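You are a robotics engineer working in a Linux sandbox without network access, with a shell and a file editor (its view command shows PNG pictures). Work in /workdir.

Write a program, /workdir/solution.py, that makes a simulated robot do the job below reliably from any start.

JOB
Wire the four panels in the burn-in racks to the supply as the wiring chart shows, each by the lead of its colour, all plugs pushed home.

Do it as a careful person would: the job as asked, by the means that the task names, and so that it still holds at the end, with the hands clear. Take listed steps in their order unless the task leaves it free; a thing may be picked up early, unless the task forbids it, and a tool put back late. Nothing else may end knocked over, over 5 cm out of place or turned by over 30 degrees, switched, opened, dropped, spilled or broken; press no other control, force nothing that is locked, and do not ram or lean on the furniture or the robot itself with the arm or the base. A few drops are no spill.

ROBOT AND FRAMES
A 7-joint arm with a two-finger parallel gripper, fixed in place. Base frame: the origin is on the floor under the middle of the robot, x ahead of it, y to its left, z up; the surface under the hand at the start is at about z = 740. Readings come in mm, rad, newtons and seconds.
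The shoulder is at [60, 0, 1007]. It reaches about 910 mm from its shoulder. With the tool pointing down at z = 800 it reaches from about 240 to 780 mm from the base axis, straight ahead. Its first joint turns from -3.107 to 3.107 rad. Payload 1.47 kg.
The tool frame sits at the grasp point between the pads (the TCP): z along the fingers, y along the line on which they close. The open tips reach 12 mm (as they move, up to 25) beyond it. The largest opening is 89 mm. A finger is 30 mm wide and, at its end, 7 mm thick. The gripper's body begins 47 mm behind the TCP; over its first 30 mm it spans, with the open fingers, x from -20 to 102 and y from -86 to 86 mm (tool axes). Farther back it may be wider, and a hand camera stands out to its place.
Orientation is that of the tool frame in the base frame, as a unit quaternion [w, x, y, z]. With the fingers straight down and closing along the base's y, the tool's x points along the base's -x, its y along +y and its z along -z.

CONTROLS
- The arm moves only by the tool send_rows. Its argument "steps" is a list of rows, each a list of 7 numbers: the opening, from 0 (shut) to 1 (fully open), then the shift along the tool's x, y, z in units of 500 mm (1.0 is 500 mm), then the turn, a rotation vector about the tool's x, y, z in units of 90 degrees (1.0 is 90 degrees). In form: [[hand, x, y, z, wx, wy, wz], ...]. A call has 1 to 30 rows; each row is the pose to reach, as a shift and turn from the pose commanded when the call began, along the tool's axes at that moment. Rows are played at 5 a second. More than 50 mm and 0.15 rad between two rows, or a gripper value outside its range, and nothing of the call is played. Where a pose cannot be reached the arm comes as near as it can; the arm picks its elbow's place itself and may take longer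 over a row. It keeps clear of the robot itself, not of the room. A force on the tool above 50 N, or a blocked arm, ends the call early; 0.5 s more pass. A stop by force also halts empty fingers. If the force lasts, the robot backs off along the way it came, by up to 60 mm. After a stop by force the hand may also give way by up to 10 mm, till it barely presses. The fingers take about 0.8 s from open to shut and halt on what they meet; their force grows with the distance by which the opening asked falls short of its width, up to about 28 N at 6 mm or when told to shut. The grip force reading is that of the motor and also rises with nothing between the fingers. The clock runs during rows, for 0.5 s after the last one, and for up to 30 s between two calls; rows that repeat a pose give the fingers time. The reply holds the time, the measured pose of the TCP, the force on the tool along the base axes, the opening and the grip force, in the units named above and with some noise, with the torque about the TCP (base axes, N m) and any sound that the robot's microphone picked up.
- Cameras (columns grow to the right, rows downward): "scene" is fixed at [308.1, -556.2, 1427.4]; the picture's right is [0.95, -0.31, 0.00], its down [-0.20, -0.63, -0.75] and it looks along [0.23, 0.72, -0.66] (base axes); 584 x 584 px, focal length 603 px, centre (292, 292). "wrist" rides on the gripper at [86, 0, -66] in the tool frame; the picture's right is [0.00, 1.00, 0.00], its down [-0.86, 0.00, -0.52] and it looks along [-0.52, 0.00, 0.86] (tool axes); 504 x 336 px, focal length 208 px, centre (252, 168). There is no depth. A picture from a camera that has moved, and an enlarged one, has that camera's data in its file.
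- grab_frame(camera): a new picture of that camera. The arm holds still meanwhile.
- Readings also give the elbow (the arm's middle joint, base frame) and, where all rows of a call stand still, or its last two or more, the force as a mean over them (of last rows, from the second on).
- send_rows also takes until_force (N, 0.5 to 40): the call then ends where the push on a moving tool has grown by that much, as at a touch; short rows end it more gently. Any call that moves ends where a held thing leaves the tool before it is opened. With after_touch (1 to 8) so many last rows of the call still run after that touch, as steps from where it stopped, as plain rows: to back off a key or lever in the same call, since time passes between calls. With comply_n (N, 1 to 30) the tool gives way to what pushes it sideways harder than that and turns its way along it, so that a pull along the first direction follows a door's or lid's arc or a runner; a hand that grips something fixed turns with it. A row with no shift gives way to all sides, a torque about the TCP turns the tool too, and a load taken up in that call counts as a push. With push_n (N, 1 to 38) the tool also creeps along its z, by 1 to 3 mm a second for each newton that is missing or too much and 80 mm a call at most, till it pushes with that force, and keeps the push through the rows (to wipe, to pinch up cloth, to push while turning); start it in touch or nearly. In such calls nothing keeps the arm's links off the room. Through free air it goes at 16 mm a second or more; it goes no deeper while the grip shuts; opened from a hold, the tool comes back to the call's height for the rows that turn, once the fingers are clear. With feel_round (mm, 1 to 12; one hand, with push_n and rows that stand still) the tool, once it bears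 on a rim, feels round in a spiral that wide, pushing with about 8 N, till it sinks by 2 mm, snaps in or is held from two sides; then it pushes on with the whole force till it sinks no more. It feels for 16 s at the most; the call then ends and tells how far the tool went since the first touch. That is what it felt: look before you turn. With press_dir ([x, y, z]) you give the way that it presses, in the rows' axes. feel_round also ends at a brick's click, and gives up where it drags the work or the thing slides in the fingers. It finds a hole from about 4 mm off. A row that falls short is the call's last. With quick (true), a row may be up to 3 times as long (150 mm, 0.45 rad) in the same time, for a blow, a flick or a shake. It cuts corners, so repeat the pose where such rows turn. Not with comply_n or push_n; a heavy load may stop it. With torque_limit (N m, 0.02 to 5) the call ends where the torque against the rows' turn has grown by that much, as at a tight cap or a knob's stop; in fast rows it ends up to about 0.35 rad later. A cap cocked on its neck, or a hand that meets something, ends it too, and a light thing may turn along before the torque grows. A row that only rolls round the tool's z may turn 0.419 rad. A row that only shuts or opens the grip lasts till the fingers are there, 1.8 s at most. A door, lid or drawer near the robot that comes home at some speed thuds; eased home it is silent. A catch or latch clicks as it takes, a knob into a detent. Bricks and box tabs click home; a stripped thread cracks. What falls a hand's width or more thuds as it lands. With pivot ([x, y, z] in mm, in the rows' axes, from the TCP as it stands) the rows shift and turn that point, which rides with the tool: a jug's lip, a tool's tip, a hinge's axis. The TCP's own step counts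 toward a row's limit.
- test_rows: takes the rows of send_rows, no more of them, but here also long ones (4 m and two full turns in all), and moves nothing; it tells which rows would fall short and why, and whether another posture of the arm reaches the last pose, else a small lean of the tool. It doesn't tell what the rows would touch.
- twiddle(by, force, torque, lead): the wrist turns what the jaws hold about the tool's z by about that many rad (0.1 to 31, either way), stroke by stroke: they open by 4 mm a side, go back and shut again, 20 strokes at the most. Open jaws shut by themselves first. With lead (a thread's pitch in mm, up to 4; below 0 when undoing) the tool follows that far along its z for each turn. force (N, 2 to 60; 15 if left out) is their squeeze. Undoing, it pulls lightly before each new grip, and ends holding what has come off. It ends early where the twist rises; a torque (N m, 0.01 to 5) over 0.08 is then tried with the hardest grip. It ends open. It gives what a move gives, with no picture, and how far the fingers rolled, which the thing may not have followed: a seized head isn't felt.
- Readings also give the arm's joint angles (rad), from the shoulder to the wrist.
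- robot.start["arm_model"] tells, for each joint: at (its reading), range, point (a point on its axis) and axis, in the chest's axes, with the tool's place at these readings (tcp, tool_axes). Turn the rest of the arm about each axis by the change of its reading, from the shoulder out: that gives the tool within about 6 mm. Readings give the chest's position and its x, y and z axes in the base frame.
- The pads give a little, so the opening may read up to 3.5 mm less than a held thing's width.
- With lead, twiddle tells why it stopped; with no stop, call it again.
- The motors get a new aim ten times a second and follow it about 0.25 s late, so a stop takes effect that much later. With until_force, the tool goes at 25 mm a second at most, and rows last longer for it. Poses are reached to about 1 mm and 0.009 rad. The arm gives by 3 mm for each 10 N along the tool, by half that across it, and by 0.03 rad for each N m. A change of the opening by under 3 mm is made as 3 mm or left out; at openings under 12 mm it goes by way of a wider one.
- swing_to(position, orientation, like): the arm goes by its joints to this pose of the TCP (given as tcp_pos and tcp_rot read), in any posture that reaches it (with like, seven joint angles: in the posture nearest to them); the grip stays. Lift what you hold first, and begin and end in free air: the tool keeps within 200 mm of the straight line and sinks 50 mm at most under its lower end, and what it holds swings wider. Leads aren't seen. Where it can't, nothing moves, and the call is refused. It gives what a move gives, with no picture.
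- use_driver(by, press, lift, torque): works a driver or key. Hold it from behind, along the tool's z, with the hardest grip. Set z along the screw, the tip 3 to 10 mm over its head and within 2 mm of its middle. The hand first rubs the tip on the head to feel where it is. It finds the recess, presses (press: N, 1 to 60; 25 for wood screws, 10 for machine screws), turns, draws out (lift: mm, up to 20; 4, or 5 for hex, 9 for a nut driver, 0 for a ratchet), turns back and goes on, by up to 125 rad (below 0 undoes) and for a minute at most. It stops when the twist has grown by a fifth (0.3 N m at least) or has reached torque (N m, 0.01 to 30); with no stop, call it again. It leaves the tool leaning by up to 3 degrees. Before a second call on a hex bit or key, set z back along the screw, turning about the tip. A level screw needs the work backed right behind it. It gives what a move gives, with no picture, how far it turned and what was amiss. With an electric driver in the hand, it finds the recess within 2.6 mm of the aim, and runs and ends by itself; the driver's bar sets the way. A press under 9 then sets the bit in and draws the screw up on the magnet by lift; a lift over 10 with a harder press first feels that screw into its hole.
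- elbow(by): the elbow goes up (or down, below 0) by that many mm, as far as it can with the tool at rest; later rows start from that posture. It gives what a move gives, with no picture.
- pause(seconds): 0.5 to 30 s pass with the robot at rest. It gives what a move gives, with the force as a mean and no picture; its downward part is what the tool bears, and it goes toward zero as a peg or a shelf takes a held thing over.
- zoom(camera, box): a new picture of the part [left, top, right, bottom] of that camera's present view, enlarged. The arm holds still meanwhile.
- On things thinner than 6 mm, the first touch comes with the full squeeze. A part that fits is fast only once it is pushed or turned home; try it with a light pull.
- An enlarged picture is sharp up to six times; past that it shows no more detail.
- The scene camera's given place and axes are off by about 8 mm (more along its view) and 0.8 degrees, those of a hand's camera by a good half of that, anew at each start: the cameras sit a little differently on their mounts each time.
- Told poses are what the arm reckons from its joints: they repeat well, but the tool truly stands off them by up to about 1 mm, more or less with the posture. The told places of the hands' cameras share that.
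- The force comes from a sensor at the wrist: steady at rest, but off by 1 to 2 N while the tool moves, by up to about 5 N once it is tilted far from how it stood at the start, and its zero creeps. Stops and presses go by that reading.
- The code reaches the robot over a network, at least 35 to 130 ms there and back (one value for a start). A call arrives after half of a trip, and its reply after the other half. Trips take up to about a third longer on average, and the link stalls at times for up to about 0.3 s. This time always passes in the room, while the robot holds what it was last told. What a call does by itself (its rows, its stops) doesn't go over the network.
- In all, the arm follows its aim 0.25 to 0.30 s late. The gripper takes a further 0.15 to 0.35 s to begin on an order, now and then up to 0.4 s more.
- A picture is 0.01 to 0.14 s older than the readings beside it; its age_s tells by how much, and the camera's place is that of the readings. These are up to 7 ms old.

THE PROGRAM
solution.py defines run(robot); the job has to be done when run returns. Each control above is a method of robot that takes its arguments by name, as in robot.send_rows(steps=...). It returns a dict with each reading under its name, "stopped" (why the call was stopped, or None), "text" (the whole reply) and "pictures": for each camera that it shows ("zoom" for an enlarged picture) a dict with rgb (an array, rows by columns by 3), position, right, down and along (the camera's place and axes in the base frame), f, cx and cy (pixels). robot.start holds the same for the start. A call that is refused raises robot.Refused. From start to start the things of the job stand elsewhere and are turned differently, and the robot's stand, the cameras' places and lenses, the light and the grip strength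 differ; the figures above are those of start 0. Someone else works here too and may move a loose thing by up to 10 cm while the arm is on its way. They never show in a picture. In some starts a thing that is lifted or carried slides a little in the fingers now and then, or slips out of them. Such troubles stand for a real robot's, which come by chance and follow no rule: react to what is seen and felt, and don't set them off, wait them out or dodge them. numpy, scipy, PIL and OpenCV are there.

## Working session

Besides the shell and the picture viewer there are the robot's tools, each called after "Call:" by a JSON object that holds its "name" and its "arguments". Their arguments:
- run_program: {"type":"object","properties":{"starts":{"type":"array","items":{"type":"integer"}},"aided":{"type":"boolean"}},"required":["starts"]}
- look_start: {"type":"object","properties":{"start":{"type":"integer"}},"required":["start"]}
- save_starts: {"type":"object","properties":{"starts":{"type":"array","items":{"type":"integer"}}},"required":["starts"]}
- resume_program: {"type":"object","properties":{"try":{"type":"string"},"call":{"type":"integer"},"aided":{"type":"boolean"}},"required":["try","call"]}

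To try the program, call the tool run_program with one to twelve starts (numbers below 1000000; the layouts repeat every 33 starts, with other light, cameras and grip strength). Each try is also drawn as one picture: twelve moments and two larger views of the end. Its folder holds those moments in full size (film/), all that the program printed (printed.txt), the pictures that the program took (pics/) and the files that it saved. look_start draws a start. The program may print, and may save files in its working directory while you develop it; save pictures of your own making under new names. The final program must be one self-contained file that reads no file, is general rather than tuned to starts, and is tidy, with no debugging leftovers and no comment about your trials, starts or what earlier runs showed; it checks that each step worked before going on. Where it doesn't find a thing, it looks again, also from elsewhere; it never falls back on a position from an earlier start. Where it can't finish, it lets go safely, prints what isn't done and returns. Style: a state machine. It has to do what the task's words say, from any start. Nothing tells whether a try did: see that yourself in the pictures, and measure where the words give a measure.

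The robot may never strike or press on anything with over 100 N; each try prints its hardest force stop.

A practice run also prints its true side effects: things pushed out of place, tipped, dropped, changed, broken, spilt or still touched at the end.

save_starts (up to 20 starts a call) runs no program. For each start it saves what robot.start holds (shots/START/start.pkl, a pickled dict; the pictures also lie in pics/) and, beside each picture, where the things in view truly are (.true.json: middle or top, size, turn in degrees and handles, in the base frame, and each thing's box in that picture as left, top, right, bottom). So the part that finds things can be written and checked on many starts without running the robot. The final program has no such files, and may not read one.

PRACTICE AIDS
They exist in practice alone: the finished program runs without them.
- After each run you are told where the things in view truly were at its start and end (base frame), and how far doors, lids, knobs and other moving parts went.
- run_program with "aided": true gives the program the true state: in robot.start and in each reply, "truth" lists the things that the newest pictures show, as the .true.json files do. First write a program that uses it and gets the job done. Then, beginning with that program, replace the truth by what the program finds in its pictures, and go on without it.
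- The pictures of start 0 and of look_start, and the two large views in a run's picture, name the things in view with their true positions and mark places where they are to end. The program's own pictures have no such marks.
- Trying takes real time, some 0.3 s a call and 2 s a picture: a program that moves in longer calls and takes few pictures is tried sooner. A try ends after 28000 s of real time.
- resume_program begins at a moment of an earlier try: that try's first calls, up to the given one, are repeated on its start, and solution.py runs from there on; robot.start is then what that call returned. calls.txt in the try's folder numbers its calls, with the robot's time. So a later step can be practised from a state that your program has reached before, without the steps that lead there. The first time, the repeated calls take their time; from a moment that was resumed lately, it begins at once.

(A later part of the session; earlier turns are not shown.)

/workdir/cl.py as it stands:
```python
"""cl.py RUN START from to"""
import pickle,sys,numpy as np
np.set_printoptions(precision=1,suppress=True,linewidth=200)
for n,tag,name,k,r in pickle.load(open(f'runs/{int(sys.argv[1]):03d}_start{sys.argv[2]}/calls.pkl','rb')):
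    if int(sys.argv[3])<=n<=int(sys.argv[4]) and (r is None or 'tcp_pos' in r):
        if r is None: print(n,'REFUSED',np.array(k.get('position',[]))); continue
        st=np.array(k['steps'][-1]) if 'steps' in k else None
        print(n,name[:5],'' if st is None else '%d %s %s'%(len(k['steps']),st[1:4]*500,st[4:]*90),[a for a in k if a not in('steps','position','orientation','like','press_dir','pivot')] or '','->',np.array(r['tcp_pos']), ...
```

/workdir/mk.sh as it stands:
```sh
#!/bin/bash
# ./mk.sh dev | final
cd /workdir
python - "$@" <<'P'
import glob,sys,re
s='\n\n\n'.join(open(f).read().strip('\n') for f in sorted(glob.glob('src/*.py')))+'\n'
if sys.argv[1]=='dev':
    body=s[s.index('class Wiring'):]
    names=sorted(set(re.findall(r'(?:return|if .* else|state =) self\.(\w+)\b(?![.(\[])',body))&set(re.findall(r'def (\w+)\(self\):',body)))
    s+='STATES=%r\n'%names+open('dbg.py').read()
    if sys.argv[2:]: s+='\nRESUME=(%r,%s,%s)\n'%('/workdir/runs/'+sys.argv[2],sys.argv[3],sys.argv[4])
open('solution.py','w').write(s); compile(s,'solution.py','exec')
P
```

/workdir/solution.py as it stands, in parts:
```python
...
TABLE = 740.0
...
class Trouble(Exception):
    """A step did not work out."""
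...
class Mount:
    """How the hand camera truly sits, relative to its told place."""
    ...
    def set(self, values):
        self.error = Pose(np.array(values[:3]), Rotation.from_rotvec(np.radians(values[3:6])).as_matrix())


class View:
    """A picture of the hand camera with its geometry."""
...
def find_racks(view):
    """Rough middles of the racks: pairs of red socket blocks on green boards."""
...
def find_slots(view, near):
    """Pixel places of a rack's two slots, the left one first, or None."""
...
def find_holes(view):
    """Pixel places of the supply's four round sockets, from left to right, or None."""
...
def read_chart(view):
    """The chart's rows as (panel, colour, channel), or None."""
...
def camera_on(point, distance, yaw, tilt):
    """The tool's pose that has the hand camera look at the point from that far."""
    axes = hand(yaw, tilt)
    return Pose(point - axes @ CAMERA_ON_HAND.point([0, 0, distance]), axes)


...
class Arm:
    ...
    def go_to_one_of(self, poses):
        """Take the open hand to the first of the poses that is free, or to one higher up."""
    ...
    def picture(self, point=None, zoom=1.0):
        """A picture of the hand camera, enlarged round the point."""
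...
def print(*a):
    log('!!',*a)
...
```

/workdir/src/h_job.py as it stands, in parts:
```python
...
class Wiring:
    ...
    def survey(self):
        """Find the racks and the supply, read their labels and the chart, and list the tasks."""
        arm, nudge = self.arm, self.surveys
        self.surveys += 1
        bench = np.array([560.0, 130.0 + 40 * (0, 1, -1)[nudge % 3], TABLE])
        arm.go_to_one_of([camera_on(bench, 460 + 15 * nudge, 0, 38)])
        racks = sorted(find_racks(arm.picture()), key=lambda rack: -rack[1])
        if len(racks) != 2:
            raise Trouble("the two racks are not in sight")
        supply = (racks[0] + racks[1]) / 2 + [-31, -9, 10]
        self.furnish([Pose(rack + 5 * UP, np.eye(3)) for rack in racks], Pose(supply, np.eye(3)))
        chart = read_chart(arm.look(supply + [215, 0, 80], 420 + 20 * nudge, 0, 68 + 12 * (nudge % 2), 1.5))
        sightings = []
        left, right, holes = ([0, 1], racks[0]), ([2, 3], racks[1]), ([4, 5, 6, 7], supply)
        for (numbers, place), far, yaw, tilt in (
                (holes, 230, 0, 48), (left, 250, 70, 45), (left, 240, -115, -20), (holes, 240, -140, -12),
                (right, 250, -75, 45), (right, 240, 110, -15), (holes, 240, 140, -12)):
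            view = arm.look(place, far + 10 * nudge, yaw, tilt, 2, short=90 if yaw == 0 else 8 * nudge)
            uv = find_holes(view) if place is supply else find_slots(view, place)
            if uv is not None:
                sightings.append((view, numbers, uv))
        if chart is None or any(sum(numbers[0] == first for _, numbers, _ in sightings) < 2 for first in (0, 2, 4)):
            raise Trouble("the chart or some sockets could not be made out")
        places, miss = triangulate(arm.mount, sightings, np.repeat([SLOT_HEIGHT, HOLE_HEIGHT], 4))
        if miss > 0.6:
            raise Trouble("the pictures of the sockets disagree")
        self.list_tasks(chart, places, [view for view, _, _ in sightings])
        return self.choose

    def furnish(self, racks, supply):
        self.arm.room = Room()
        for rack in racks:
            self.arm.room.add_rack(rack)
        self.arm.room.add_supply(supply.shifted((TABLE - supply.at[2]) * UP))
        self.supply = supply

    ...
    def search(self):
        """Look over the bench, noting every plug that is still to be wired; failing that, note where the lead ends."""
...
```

View /workdir/runs/046_start178/film.png

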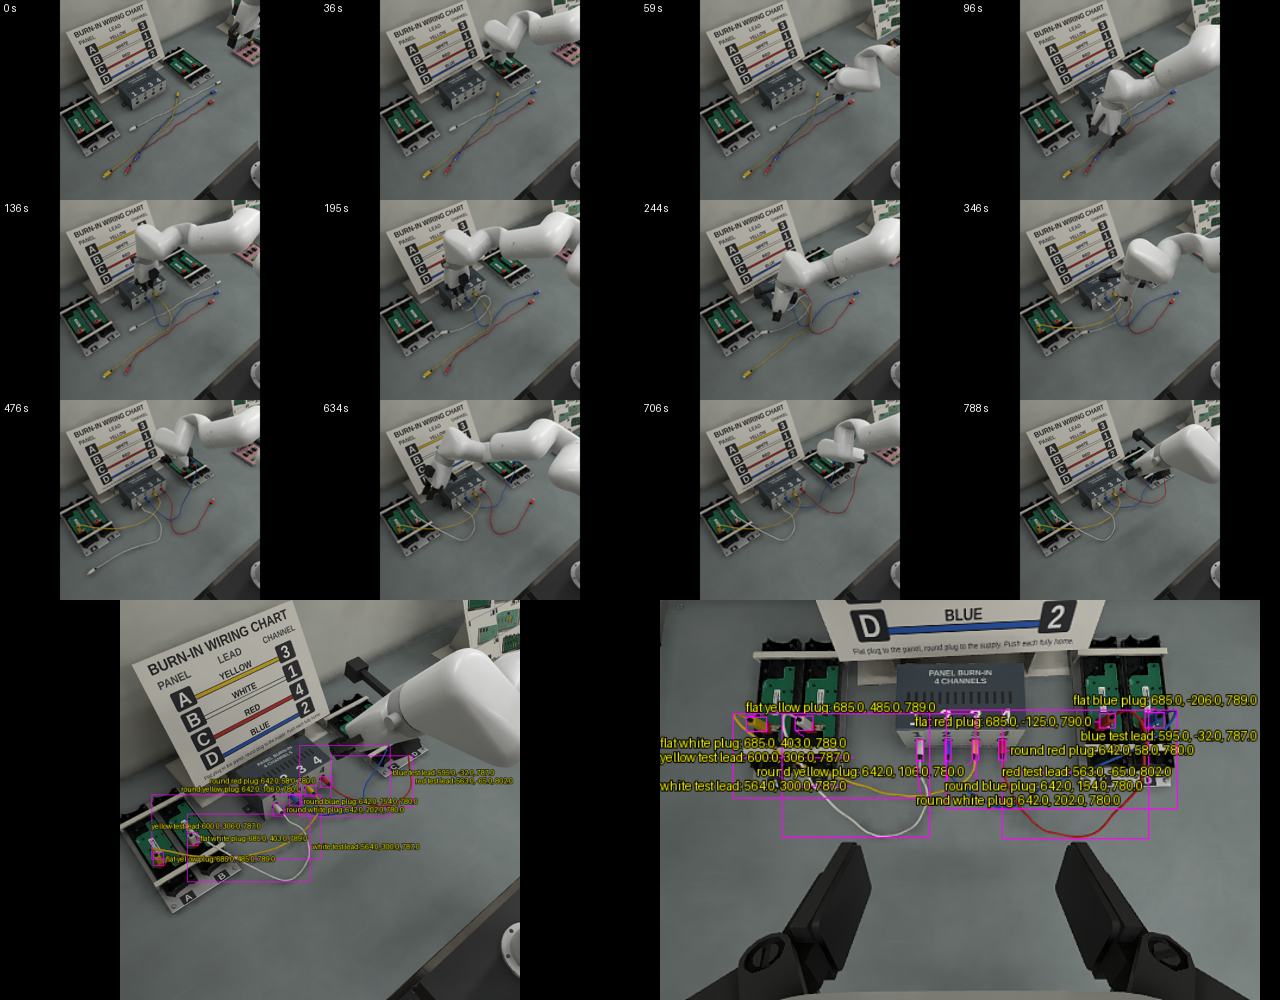

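```bash
cd /workdir && python cl.py 046 178 262 312 | cut -c1-200; grep -n "" runs/046_start178/printed.txt | sed -n 245,305p | cut -c1-200; ls runs/046_start178/pics | sed -n 60,110p | tr '\n' ' '
```

```text
262 swing   -> [493.  171.  958.8] [-0.1  0.  -0.4] 88.9  
264 send_ 3 [0. 0. 0.] [0. 0. 0.]  -> [493.4 171.3 958.6] [-0.2  0.1 -0.3] 15.5  
265 swing   -> [513.5 155.9 950.8] [-0.2  0.1 -0.4] 15.5  
266 swing   -> [527.5 159.3 959.2] [-0.2  0.1 -0.4] 15.5  
267 swing   -> [526.6 160.  810.3] [-0.2  0.  -0.6] 15.5  
268 send_ 13 [ 0.  0. 39.] [0. 0. 0.] ['until_force'] -> [527.4 160.3 771.9] [-0.2  0.  -0.5] 15.5  
269 send_ 2 [0. 0. 6.] [0. 0. 0.]  -> [527.1 160.5 765.5] [-0.3 -0.1 -0.1] 15.5  
270 send_ 3 [0. 0. 0.] [0. 0. 0.]  -> [526.5 160.3 766.4] [-0.2  0.  -0.2] 3.6  
271 send_ 2 [  0.   0. -30.] [0. 0. 0.] ['until_force'] -> [526.9 159.9 796. ] [-0.1 -0.2 -0.8] 3.2  
272 send_ 11 [  49.7   17.6 -153.3] [0. 0. 0.] ['until_force'] -> [539.6 210.3 948.4] [-0.3 -0.2 -0.6] 3.2  
273 send_ 6 [-50.4 -52.4  32.6] [0. 0. 0.] ['until_force'] -> [491.8 155.9 916.7] [ 0.1 -0.2 -0.3] 3.2  
274 send_ 11 [-33.6 -34.9 148.5] [0. 0. 0.] ['until_force'] -> [460.1 120.2 768.4] [-0.5  0.1  1.5] 3.2  
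275 send_ 3 [0. 0. 0.] [0. 0. 0.]  -> [460.1 120.2 768.4] [-0.4 -0.1  0.1] 24.1  
276 send_ 14 [  0.   0. -70.] [0. 0. 0.] ['until_force'] -> [459.9 119.4 838. ] [-0.5 -0.4 -0.1] 24.1  
277 swing   -> [449.9 193.5 933.5] [-0.2 -0.1 -0.3] 24.1  
278 swing   -> [ 445.1  288.1 1041.5] [-0.2 -0.2  0.1] 24.1  
279 send_ 3 [0. 0. 0.] [0. 0. 0.]  -> [ 445.3  288.  1041.4] [-0.2 -0.2 -0.1] 88.9  
282 swing   -> [449.6 283.5 970.9] [-0.2  0.   0. ] 88.9  
283 swing   -> [494.6 244.9 916.7] [-0.2  0.2 -0.1] 88.9  
285 swing   -> [457.4 327.2 916.5] [-0.3  0.2  0. ] 88.9  
288 send_ 3 [0. 0. 0.] [0. 0. 0.]  -> [457.5 326.9 916.3] [-0.1  0.1  0. ] 24.1  
289 swing   -> [444.6 325.4 907.8] [-0.1  0.2  0. ] 24.1  
290 swing   -> [470.1 312.3 915.1] [-0.1 -0.1  0. ] 24.1  
291 swing   -> [516.1 260.6 916.9] [ 0.   0.1 -0.1] 24.1  
292 swing   -> [516.3 260.6 810.7] [0.  0.1 0. ] 24.1  
293 send_ 2 [-18.4   0.   18.4] [0. 0. 0.] ['until_force'] -> [515.7 260.8 784.8] [ 0.2 -0.1 -0.2] 24.1  
295 send_ 3 [-5.7  0.   5.7] [0. 0. 0.] ['until_force'] -> [516.4 260.7 777. ] [0.  0.  0.1] 24.1  
296 send_ 2 [-4.2  0.   4.2] [0. 0. 0.]  -> [516.4 260.8 770.6] [ 0.   0.2 -0.1] 24.1  
297 send_ 3 [0. 0. 0.] [0. 0. 0.]  -> [516.4 260.6 770.6] [-0.1  0.1  0. ] 11.9 thud 
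298 send_ 4 [ 28.3   0.  -28.3] [0. 0. 0.] ['until_force'] -> [515.3 260.3 811.3] [ 0.   0.  -0.4] 11.9  
300 swing   -> [515.7 260.7 915.9] [0.1 0.4 0.4] 11.9  
301 swing   -> [551.1 362.9 935.5] [-0.2  0.   0. ] 11.9  
302 swing   -> [531.9 383.6 916. ] [ 0.6 -0.2 -0.1] 11.9  
303 swing   -> [531.8 383.  815.7] [0.1 0.  0. ] 11.9  
304 send_ 4 [12.   0.  44.5] [0. 0. 0.]  -> [523.4 423.1 793.3] [-0.1 -0.1 -0.1] 11.9  
305 send_ 7 [58.   0.  69.3] [0. 0. 0.]  -> [503.5 510.5 785.3] [-0.1  0.   0.1] 11.9  
306 send_ 5 [-9.5  0.   9.5] [0. 0. 0.] ['until_force'] -> [503.5 510.  771.1] [ 0.  -0.1  0.1] 11.9  
307 send_ 3 [0. 0. 0.] [0. 0. 0.]  -> [503.5 510.  771.2] [ 0.  -0.1  0.4] 29.9  
308 send_ 3 [ 31.8   0.  -31.8] [0. 0. 0.]  -> [502.8 509.7 816.3] [0.  0.1 0.3] 29.9  
309 swing   -> [502.8 510.  959.5] [-0.1 -0.1  0. ] 29.9  
310 swing   -> [505.4 362.5 922.2] [-0.1  0.1  0.2] 29.9  
311 swing   -> [506.2 200.2 907.7] [-0.1 -0.1  0.1] 29.9  
312 swing   -> [502.4  34.8 921.6] [-0.1 -0.2  0.2] 29.9  
112_zoom.png 135_zoom.json 135_zoom.png 139_zoom.json 139_zoom.png 140_zoom.json 140_zoom.png 144_zoom.json 144_zoom.png 145_zoom.json 145_zoom.png 150_zoom.json 150_zoom.png 152_zoom.json 152_zoom.png 153_wrist.json 153_wrist.png 158_zoom.json 158_zoom.png 164_zoom.json 164_zoom.png 168_zoom.json 168_zoom.png 188_zoom.json 188_zoom.png 190_zoom.json 190_zoom.png 191_wrist.json 191_wrist.png 196_zoom.json 196_zoom.png 201_zoom.json 201_zoom.png 206_zoom.json 206_zoom.png 226_zoom.json 226_zoom.png 228_zoom.json 228_zoom.png 229_wrist.json 229_wrist.png 233_zoom.json 233_zoom.png 239_zoom.json 239_zoom.png 244_zoom.json 244_zoom.png 247_zoom.json 247_zoom.png 270_zoom.json 270_zoom.png 
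```

```bash
cd /workdir && ls runs/046_start178/pics | grep -E '^(28|29|30)' | tr '\n' ' '; cat pv.py | head -30; python pv.py 046 178:284 178:286 178:294 178:299
```

```text
280_zoom.json 280_zoom.png 285_zoom.json 285_zoom.png 296_zoom.json 296_zoom.png 298_zoom.json 298_zoom.png 300_zoom.json 300_zoom.png """pv.py RUN start:n[r] ... : pictures (r: raw) from several starts"""
from ov import *
ims=[]; cache={}
for a in sys.argv[2:]:
    s,n=a.split(':'); raw=n.endswith('r'); n=int(n.rstrip('r'))
    L=cache.setdefault(s,None) or loadlog(sys.argv[1],s); cache={s:L}
    p=min((p for p in L if p['n']>=n),key=lambda p:p['n'])
    im=crop(p,p.get('fits'),size=480 if raw else 320,raw=raw); cv2.putText(im,'s'+s,(im.shape[1]-40,im.shape[0]-8),0,0.5,(0,255,255)); ims.append(im)
mont(ims,'v/a.png',3 if any(a.endswith('r') for a in sys.argv[2:]) else 4)
```

View /workdir/v/a.png

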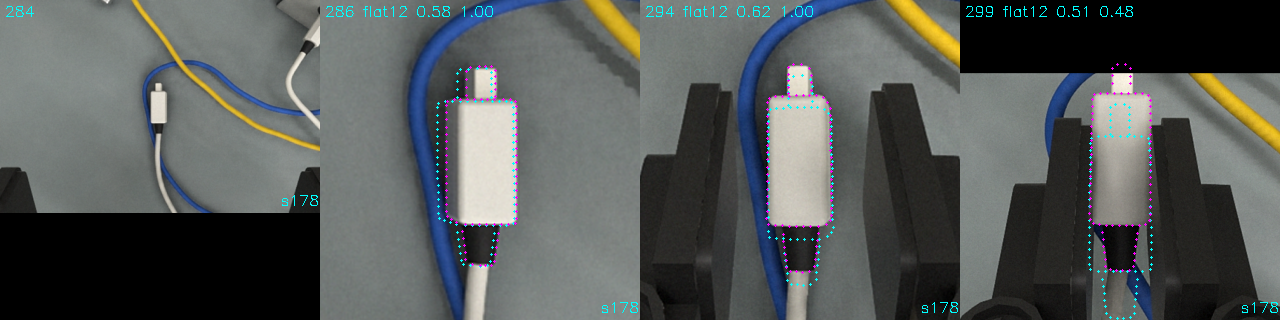

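```bash
cd /workdir && rm -rf old/src_046 && cp -r src old/src_046 && python - <<'P'
p='src/h_job.py'; s=open(p).read()
old=s[s.index("        bench = np.array([560.0, 130.0"):s.index("        supply = (racks[0] + racks[1]) / 2")]
s=s.replace(old,"        racks = self.sight_racks(nudge)\n")
s=s.replace('''    def furnish(self, racks, supply):''','''    def sight_racks(self, nudge):
        """Rough places of the two racks, the left one first, looked for from several places over the bench."""
        for side in (130, -130, 330, -330):
            bench = np.array([560.0, side + 40 * (0, 1, -1)[nudge % 3], TABLE])
            self.arm.go_to_one_of([camera_on(bench, 460 + 15 * nudge, 0, 38)])
            racks = sorted(find_racks(self.arm.picture()), key=lambda rack: -rack[1])
            if len(racks) == 2:
                return racks
        raise Trouble("the two racks are not in sight")

    def furnish(self, racks, supply):''')
open(p,'w').write(s)
P
diff -r old/src_046 src; ./mk.sh final && python - <<'P'
import ast,re,collections
s=open('/workdir/solution.py').read(); t=ast.parse(s)
words=collections.Counter(re.findall(r'\b\w+\b',s))
names=set()
for n in ast.walk(t):
    if isinstance(n,(ast.FunctionDef,ast.ClassDef)): names.add(n.name)
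    elif isinstance(n,ast.Name) and isinstance(n.ctx,ast.Store): names.add(n.id)
    elif isinstance(n,ast.Attribute) and isinstance(n.ctx,ast.Store): names.add(n.attr)
    elif isinstance(n,ast.alias): names.add((n.asname or n.name).split('.')[0])
    elif isinstance(n,ast.arg): names.add(n.arg)
print('once:',[n for n in names if words[n]<2])
# unused locals / args per function
for f in ast.walk(t):
    if isinstance(f,ast.FunctionDef):
        st={n.id for n in ast.walk(f) if isinstance(n,ast.Name) and isinstance(n.ctx,ast.Store)}|{a.arg for a in f.args.args}
        ld={n.id for n in ast.walk(f) if isinstance(n,ast.Name) and isinstance(n.ctx,ast.Load)}
        u=st-ld-{'_','self'}
        if u: print(f.name,u)
print(len(s.splitlines()), max(map(len,s.splitlines())))
print([l for l in s.splitlines() if re.search(r'truth|open\(|pickle|debug|TODO|start \d|trial',l)])
P
```

```text
diff -r old/src_046/h_job.py src/h_job.py
33,37c33
<         bench = np.array([560.0, 130.0 + 40 * (0, 1, -1)[nudge % 3], TABLE])
<         arm.go_to_one_of([camera_on(bench, 460 + 15 * nudge, 0, 38)])
<         racks = sorted(find_racks(arm.picture()), key=lambda rack: -rack[1])
<         if len(racks) != 2:
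<             raise Trouble("the two racks are not in sight")
---
>         racks = self.sight_racks(nudge)
56a53,62
> 
>     def sight_racks(self, nudge):
>         """Rough places of the two racks, the left one first, looked for from several places over the bench."""
>         for side in (130, -130, 330, -330):
>             bench = np.array([560.0, side + 40 * (0, 1, -1)[nudge % 3], TABLE])
>             self.arm.go_to_one_of([camera_on(bench, 460 + 15 * nudge, 0, 38)])
>             racks = sorted(find_racks(self.arm.picture()), key=lambda rack: -rack[1])
>             if len(racks) == 2:
>                 return racks
>         raise Trouble("the two racks are not in sight")
once: ['__matmul__']
1717 120
[]
```

Call:
{"name": "run_program", "arguments": {"starts": [20,21,22,23,24,25], "aided": false}}

```text
start 20: the program ran to its end; ended at 282 s after 201 calls; force stops 0; side effects: none; picture: runs/047_start20/film.png
truly, at the start (base frame, mm): red test lead middle [435.0, 20.0, 742.0]; flat red plug middle [413.0, -240.0, 746.0], turned -108.0 degrees; round red plug middle [456.0, 281.0, 746.0], turned -2.0 degrees; yellow test lead middle [477.0, 219.0, 743.0]; flat yellow plug middle [477.0, 478.0, 746.0], turned -104.0 degrees; round yellow plug middle [489.0, -40.0, 746.0], turned 14.0 degrees; blue test lead middle [553.0, -56.0, 742.0]; flat blue plug middle [536.0, -316.0, 746.0], turned -109.0 degrees; round blue plug middle [570.0, 206.0, 746.0], turned -2.0 degrees; white test lead middle [510.0, 108.0, 743.0]; flat white plug middle [457.0, 362.0, 746.0], turned -70.0 degrees; round white plug middle [565.0, -148.0, 747.0], turned -20.0 degrees
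truly, at the end (base frame, mm): red test lead middle [435.0, 20.0, 742.0]; flat red plug middle [413.0, -240.0, 746.0], turned -108.0 degrees; round red plug middle [456.0, 281.0, 746.0], turned -2.0 degrees; yellow test lead middle [477.0, 219.0, 743.0]; flat yellow plug middle [477.0, 478.0, 746.0], turned -104.0 degrees; round yellow plug middle [489.0, -40.0, 746.0], turned 14.0 degrees; blue test lead middle [553.0, -56.0, 742.0]; flat blue plug middle [536.0, -316.0, 746.0], turned -109.0 degrees; round blue plug middle [570.0, 206.0, 746.0], turned -2.0 degrees; white test lead middle [510.0, 108.0, 743.0]; flat white plug middle [457.0, 362.0, 746.0], turned -70.0 degrees; round white plug middle [565.0, -148.0, 747.0], turned -20.0 degrees; wiring chart middle [894.0, 80.0, 908.0], turned -90.0 degrees
survey: the chart or some sockets could not be made out
survey: the chart or some sockets could not be made out
survey: the chart or some sockets could not be made out
survey: the chart or some sockets could not be made out
survey: the chart or some sockets could not be made out
survey: the chart or some sockets could not be made out
not done: any of the wiring

start 21: the program ran to its end; ended at 693 s after 505 calls; force stops 0; side effects: none; picture: runs/047_start21/film.png
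truly, at the start (base frame, mm): red test lead middle [448.0, -24.0, 742.0]; flat red plug middle [506.0, -279.0, 746.0], turned -93.0 degrees; round red plug middle [388.0, 231.0, 746.0], turned 15.0 degrees; yellow test lead middle [478.0, 125.0, 742.0]; flat yellow plug middle [450.0, 385.0, 746.0], turned -136.0 degrees; round yellow plug middle [506.0, -135.0, 746.0], turned 8.0 degrees; blue test lead middle [572.0, -19.0, 742.0]; flat blue plug middle [548.0, -279.0, 746.0], turned -130.0 degrees; round blue plug middle [596.0, 242.0, 746.0], turned -4.0 degrees; white test lead middle [542.0, 163.0, 743.0]; flat white plug middle [504.0, 421.0, 746.0], turned -105.0 degrees; round white plug middle [580.0, -97.0, 747.0], turned -24.0 degrees
truly, at the end (base frame, mm): red test lead middle [573.0, -127.0, 784.0]; flat red plug middle [685.0, -175.0, 789.0], turned 90.0 degrees; round red plug middle [642.0, 8.0, 780.0], turned -86.0 degrees; yellow test lead middle [603.0, 253.0, 785.0]; flat yellow plug middle [685.0, 435.0, 789.0], turned 91.0 degrees; round yellow plug middle [642.0, 56.0, 780.0], turned 94.0 degrees; blue test lead middle [597.0, -86.0, 785.0]; flat blue plug middle [685.0, -257.0, 789.0], turned 90.0 degrees; round blue plug middle [642.0, 104.0, 780.0], turned -81.0 degrees; white test lead middle [568.0, 261.0, 784.0]; flat white plug middle [685.0, 353.0, 789.0], turned 91.0 degrees; round white plug middle [642.0, 152.0, 779.0], turned 118.0 degrees
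chart: A yellow 3, B white 1, C red 4, D blue 2
carry: a move ended early: the held thing left the tool; the commanded pose is now the measured one

start 22: the program ran to its end; ended at 738 s after 535 calls; force stops 0; side effects: none; picture: runs/047_start22/film.png
truly, at the start (base frame, mm): red test lead middle [582.0, 14.0, 742.0]; flat red plug middle [535.0, -242.0, 746.0], turned 112.0 degrees; round red plug middle [627.0, 272.0, 746.0], turned -8.0 degrees; yellow test lead middle [477.0, 197.0, 742.0]; flat yellow plug middle [513.0, 455.0, 746.0], turned -151.0 degrees; round yellow plug middle [441.0, -63.0, 746.0], turned -7.0 degrees; blue test lead middle [489.0, 59.0, 742.0]; flat blue plug middle [471.0, -201.0, 746.0], turned -130.0 degrees; round blue plug middle [508.0, 321.0, 746.0], turned -3.0 degrees; white test lead middle [561.0, 170.0, 742.0]; flat white plug middle [566.0, 431.0, 746.0], turned 130.0 degrees; round white plug middle [529.0, -88.0, 746.0], turned -17.0 degrees
truly, at the end (base frame, mm): red test lead middle [595.0, 9.0, 788.0]; flat red plug middle [685.0, -125.0, 789.0], turned 90.0 degrees; round red plug middle [642.0, 58.0, 780.0], turned -90.0 degrees; yellow test lead middle [607.0, 297.0, 793.0]; flat yellow plug middle [685.0, 485.0, 790.0], turned 91.0 degrees; round yellow plug middle [642.0, 106.0, 780.0], turned 102.0 degrees; blue test lead middle [596.0, -39.0, 790.0]; flat blue plug middle [685.0, -207.0, 789.0], turned 89.0 degrees; round blue plug middle [642.0, 154.0, 780.0], turned -76.0 degrees; white test lead middle [606.0, 236.0, 795.0]; flat white plug middle [685.0, 402.0, 790.0], turned 91.0 degrees; round white plug middle [642.0, 202.0, 780.0], turned 83.0 degrees
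chart: A yellow 3, B white 1, C red 4, D blue 2
grasp: something is under the fingers
grasp: something is under the fingers

start 23: the program ran to its end; ended at 507 s after 394 calls; force stops 0; side effects: none; picture: runs/047_start23/film.png
truly, at the start (base frame, mm): red test lead middle [484.0, -4.0, 742.0]; flat red plug middle [491.0, -264.0, 746.0], turned -105.0 degrees; round red plug middle [477.0, 258.0, 746.0], turned 3.0 degrees; yellow test lead middle [447.0, 142.0, 742.0]; flat yellow plug middle [463.0, 402.0, 746.0], turned -146.0 degrees; round yellow plug middle [431.0, -120.0, 746.0], turned -2.0 degrees; blue test lead middle [529.0, 56.0, 742.0]; flat blue plug middle [542.0, -205.0, 746.0], turned -123.0 degrees; round blue plug middle [516.0, 318.0, 746.0], turned 4.0 degrees; white test lead middle [553.0, 236.0, 742.0]; flat white plug middle [526.0, 495.0, 746.0], turned -112.0 degrees; round white plug middle [581.0, -25.0, 746.0], turned 8.0 degrees
truly, at the end (base frame, mm): red test lead middle [592.0, 23.0, 802.0]; flat red plug middle [685.0, -125.0, 789.0], turned 89.0 degrees; round red plug middle [642.0, 58.0, 780.0], turned -90.0 degrees; yellow test lead middle [604.0, 286.0, 802.0]; flat yellow plug middle [685.0, 485.0, 789.0], turned 90.0 degrees; round yellow plug middle [642.0, 106.0, 780.0], turned 100.0 degrees; blue test lead middle [601.0, -15.0, 802.0]; flat blue plug middle [685.0, -207.0, 789.0], turned 90.0 degrees; round blue plug middle [642.0, 154.0, 780.0], turned -87.0 degrees; white test lead middle [587.0, 259.0, 792.0]; flat white plug middle [685.0, 404.0, 790.0], turned 90.0 degrees; round white plug middle [642.0, 202.0, 780.0], turned 92.0 degrees
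chart: A yellow 3, B white 1, C red 4, D blue 2

start 24: the program ran to its end; ended at 688 s after 493 calls; force stops 0; side effects: none; picture: runs/047_start24/film.png
truly, at the start (base frame, mm): red test lead middle [419.0, 86.0, 742.0]; flat red plug middle [460.0, -171.0, 746.0], turned -97.0 degrees; round red plug middle [378.0, 345.0, 746.0], turned 11.0 degrees; yellow test lead middle [566.0, 236.0, 742.0]; flat yellow plug middle [548.0, 496.0, 746.0], turned -102.0 degrees; round yellow plug middle [584.0, -25.0, 746.0], turned 5.0 degrees; blue test lead middle [540.0, 97.0, 744.0]; flat blue plug middle [529.0, -162.0, 746.0], turned -22.0 degrees; round blue plug middle [564.0, 358.0, 747.0], turned -147.0 degrees; white test lead middle [527.0, 183.0, 742.0]; flat white plug middle [509.0, 441.0, 746.0], turned -91.0 degrees; round white plug middle [548.0, -77.0, 746.0], turned 8.0 degrees
truly, at the end (base frame, mm): red test lead middle [565.0, -44.0, 784.0]; flat red plug middle [685.0, -125.0, 789.0], turned 89.0 degrees; round red plug middle [642.0, 58.0, 780.0], turned -87.0 degrees; yellow test lead middle [603.0, 305.0, 787.0]; flat yellow plug middle [685.0, 485.0, 789.0], turned 90.0 degrees; round yellow plug middle [642.0, 106.0, 780.0], turned 94.0 degrees; blue test lead middle [624.0, -28.0, 801.0]; flat blue plug middle [685.0, -206.0, 789.0], turned -90.0 degrees; round blue plug middle [642.0, 154.0, 780.0], turned 91.0 degrees; white test lead middle [567.0, 308.0, 783.0]; flat white plug middle [685.0, 403.0, 789.0], turned 91.0 degrees; round white plug middle [642.0, 202.0, 780.0], turned 91.0 degrees
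chart: A yellow 3, B white 1, C red 4, D blue 2
grasp: something is under the fingers
grasp: something is under the fingers

start 25: the program ran to its end; ended at 584 s after 424 calls; force stops 0; side effects: none; picture: runs/047_start25/film.png
truly, at the start (base frame, mm): red test lead middle [507.0, -9.0, 742.0]; flat red plug middle [541.0, -267.0, 746.0], turned -96.0 degrees; round red plug middle [474.0, 252.0, 746.0], turned 8.0 degrees; yellow test lead middle [533.0, 253.0, 743.0]; flat yellow plug middle [479.0, 508.0, 746.0], turned 107.0 degrees; round yellow plug middle [585.0, -4.0, 746.0], turned 14.0 degrees; blue test lead middle [474.0, 140.0, 742.0]; flat blue plug middle [487.0, -121.0, 746.0], turned -122.0 degrees; round blue plug middle [462.0, 402.0, 746.0], turned 4.0 degrees; white test lead middle [543.0, 110.0, 742.0]; flat white plug middle [538.0, 369.0, 746.0], turned -112.0 degrees; round white plug middle [548.0, -151.0, 746.0], turned 3.0 degrees
truly, at the end (base frame, mm): red test lead middle [565.0, -62.0, 793.0]; flat red plug middle [685.0, -125.0, 789.0], turned 90.0 degrees; round red plug middle [642.0, 58.0, 779.0], turned 13.0 degrees; yellow test lead middle [603.0, 305.0, 786.0]; flat yellow plug middle [685.0, 485.0, 789.0], turned 91.0 degrees; round yellow plug middle [642.0, 106.0, 780.0], turned 82.0 degrees; blue test lead middle [600.0, -18.0, 788.0]; flat blue plug middle [685.0, -207.0, 789.0], turned 91.0 degrees; round blue plug middle [642.0, 154.0, 780.0], turned -78.0 degrees; white test lead middle [588.0, 255.0, 780.0]; flat white plug middle [685.0, 403.0, 789.0], turned -90.0 degrees; round white plug middle [642.0, 202.0, 780.0], turned 113.0 degrees
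chart: A yellow 3, B white 1, C red 4, D blue 2
```

```bash
cd /workdir && ls runs/047_start20/pics | tr '\n' ' '; cat runs/047_start20/calls.txt | cut -c1-160 | head -45
```

```text
000_scene.json 000_scene.png 000_wrist.json 000_wrist.png 005_wrist.json 005_wrist.png 008_zoom.json 008_zoom.png 013_zoom.json 013_zoom.png 022_zoom.json 022_zoom.png 029_zoom.json 029_zoom.png 032_zoom.json 032_zoom.png 034_zoom.json 034_zoom.png 041_zoom.json 041_zoom.png 044_zoom.json 044_zoom.png 049_wrist.json 049_wrist.png 053_zoom.json 053_zoom.png 058_zoom.json 058_zoom.png 065_zoom.json 065_zoom.png 071_zoom.json 071_zoom.png 075_zoom.json 075_zoom.png 077_zoom.json 077_zoom.png 084_zoom.json 084_zoom.png 087_zoom.json 087_zoom.png 092_wrist.json 092_wrist.png 096_zoom.json 096_zoom.png 098_zoom.json 098_zoom.png 104_zoom.json 104_zoom.png 110_zoom.json 110_zoom.png 114_zoom.json 114_zoom.png 116_zoom.json 116_zoom.png 122_zoom.json 122_zoom.png 126_zoom.json 126_zoom.png 130_wrist.json 130_wrist.png 134_zoom.json 134_zoom.png 138_zoom.json 138_zoom.png 144_zoom.json 144_zoom.png 150_zoom.json 150_zoom.png 153_zoom.json 153_zoom.png 155_zoom.json 155_zoom.png 161_zoom.json 161_zoom.png 164_zoom.json 164_zoom.png 169_wrist.json 169_wrist.png 171_zoom.json 171_zoom.png 173_zoom.json 173_zoom.png 179_zoom.json 179_zoom.png 185_zoom.json 185_zoom.png 188_zoom.json 188_zoom.png 190_zoom.json 190_zoom.png 196_zoom.json 196_zoom.png 199_zoom.json 199_zoom.png 204_wrist.json 204_wrist.png 207_zoom.json 207_zoom.png 211_zoom.json 211_zoom.png 216_zoom.json 216_zoom.png 221_zoom.json 221_zoom.png 225_zoom.json 225_zoom.png 227_zoom.json 227_zoom.png 232_zoom.json 232_zoom.png 236_zoom.json 236_zoom.png 1 1.9 s swing_to
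2 3.9 s swing_to
3 6.0 s swing_to
4 6.1 s grab_frame
5 7.7 s swing_to
6 9.2 s swing_to
7 9.3 s zoom
8 11.8 s swing_to
9 15.1 s swing_to
10 16.3 s swing_to
11 16.4 s zoom
12 17.9 s swing_to
13 19.4 s swing_to
14 21.3 s swing_to
15 23.5 s swing_to
16 25.4 s swing_to
17 26.4 s swing_to
18 26.6 s zoom
19 28.5 s swing_to
20 30.4 s swing_to
21 32.4 s swing_to
22 34.2 s swing_to
23 34.4 s zoom
24 35.7 s swing_to
25 36.8 s swing_to
26 36.9 s zoom
27 39.1 s swing_to
28 39.2 s zoom
29 41.1 s swing_to
30 43.0 s swing_to
31 44.9 s swing_to
32 46.8 s swing_to
33 46.9 s zoom
34 48.2 s swing_to
35 49.4 s swing_to
36 49.5 s zoom
37 51.5 s swing_to
38 53.3 s swing_to
39 55.1 s swing_to
40 55.2 s grab_frame
41 57.1 s swing_to
42 59.1 s swing_to
43 59.2 s zoom
44 61.3 s swing_to
45 62.8 s swing_to
```

View /workdir/runs/047_start20/film.png

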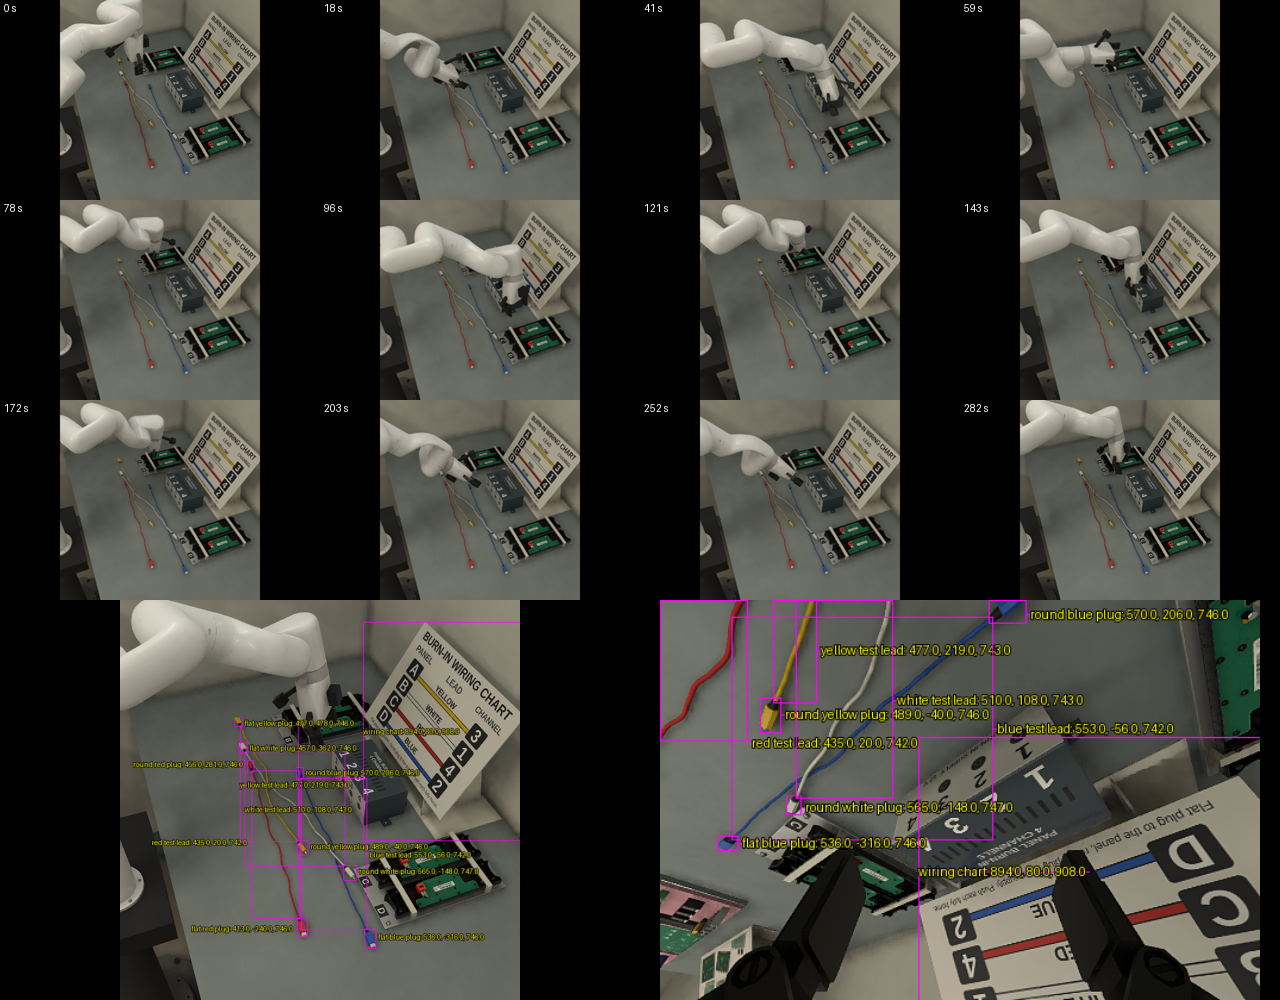

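```bash
cd /workdir && cat runs/047_start20/pics/013_zoom.json; cat > t60.py <<'P'
import sys,glob,json,numpy as np
from PIL import Image
import importlib.util
spec=importlib.util.spec_from_file_location('S','solution.py'); S=importlib.util.module_from_spec(spec); sys.modules['S']=S; spec.loader.exec_module(S)
def load(f):
    j=json.load(open(f[:-4]+'.json')); j['rgb']=np.array(Image.open(f).convert('RGB')); return j
if __name__=='__main__':
    fs=sorted(glob.glob('runs/047_start20/pics/*.png'))[2:]
    for k in range(0,len(fs),9):
        vs=[S.View(load(f),S.Mount()) for f in fs[k:k+9]]
        racks=sorted(S.find_racks(vs[0]),key=lambda r:-r[1])
        out=[S.read_chart(vs[1]) is not None]
        for v,w in zip(vs[2:],'hllhrrh'):
            uv=S.find_holes(v) if w=='h' else S.find_slots(v,racks[0 if w=='l' else 1])
            out.append(w+('+' if uv is not None else '-'))
        print(np.round(racks).tolist(),out)
    import cv2
    ims=[cv2.resize(cv2.imread(f),(504,336)) for f in fs[:9]]
    cv2.imwrite('v/a.png',np.vstack([np.hstack(ims[k:k+3]) for k in (0,3,6)]))
P
python t60.py
```

```text
{"position": [494.3, 80.8, 1001.2], "right": [0.0027, -1.0, 0.0014], "down": [-0.9566, -0.003, -0.2912], "along": [0.2912, -0.0006, -0.9566], "f": 415.8, "cx": 250.0, "cy": 308.0, "age_s": 0.024}[[682.0, 395.0, 770.0], [682.0, -214.0, 770.0]] [True, 'h+', 'l+', 'l-', 'h+', 'r+', 'r+', 'h+']
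[[682.0, 394.0, 770.0], [682.0, -214.0, 770.0]] [True, 'h+', 'l+', 'l-', 'h+', 'r+', 'r+', 'h+']
[[682.0, 395.0, 770.0], [681.0, -214.0, 770.0]] [True, 'h+', 'l+', 'l-', 'h+', 'r+', 'r+', 'h+']
[[681.0, 394.0, 770.0], [681.0, -215.0, 770.0]] [True, 'h+', 'l+', 'l-', 'h+', 'r+', 'r+', 'h+']
[[682.0, 395.0, 770.0], [682.0, -214.0, 770.0]] [True, 'h+', 'l+', 'l-', 'h+', 'r+', 'r+', 'h+']
[[682.0, 395.0, 770.0], [681.0, -214.0, 770.0]] [True, 'h+', 'l+', 'l-', 'h+', 'r+', 'r+', 'h+']
```

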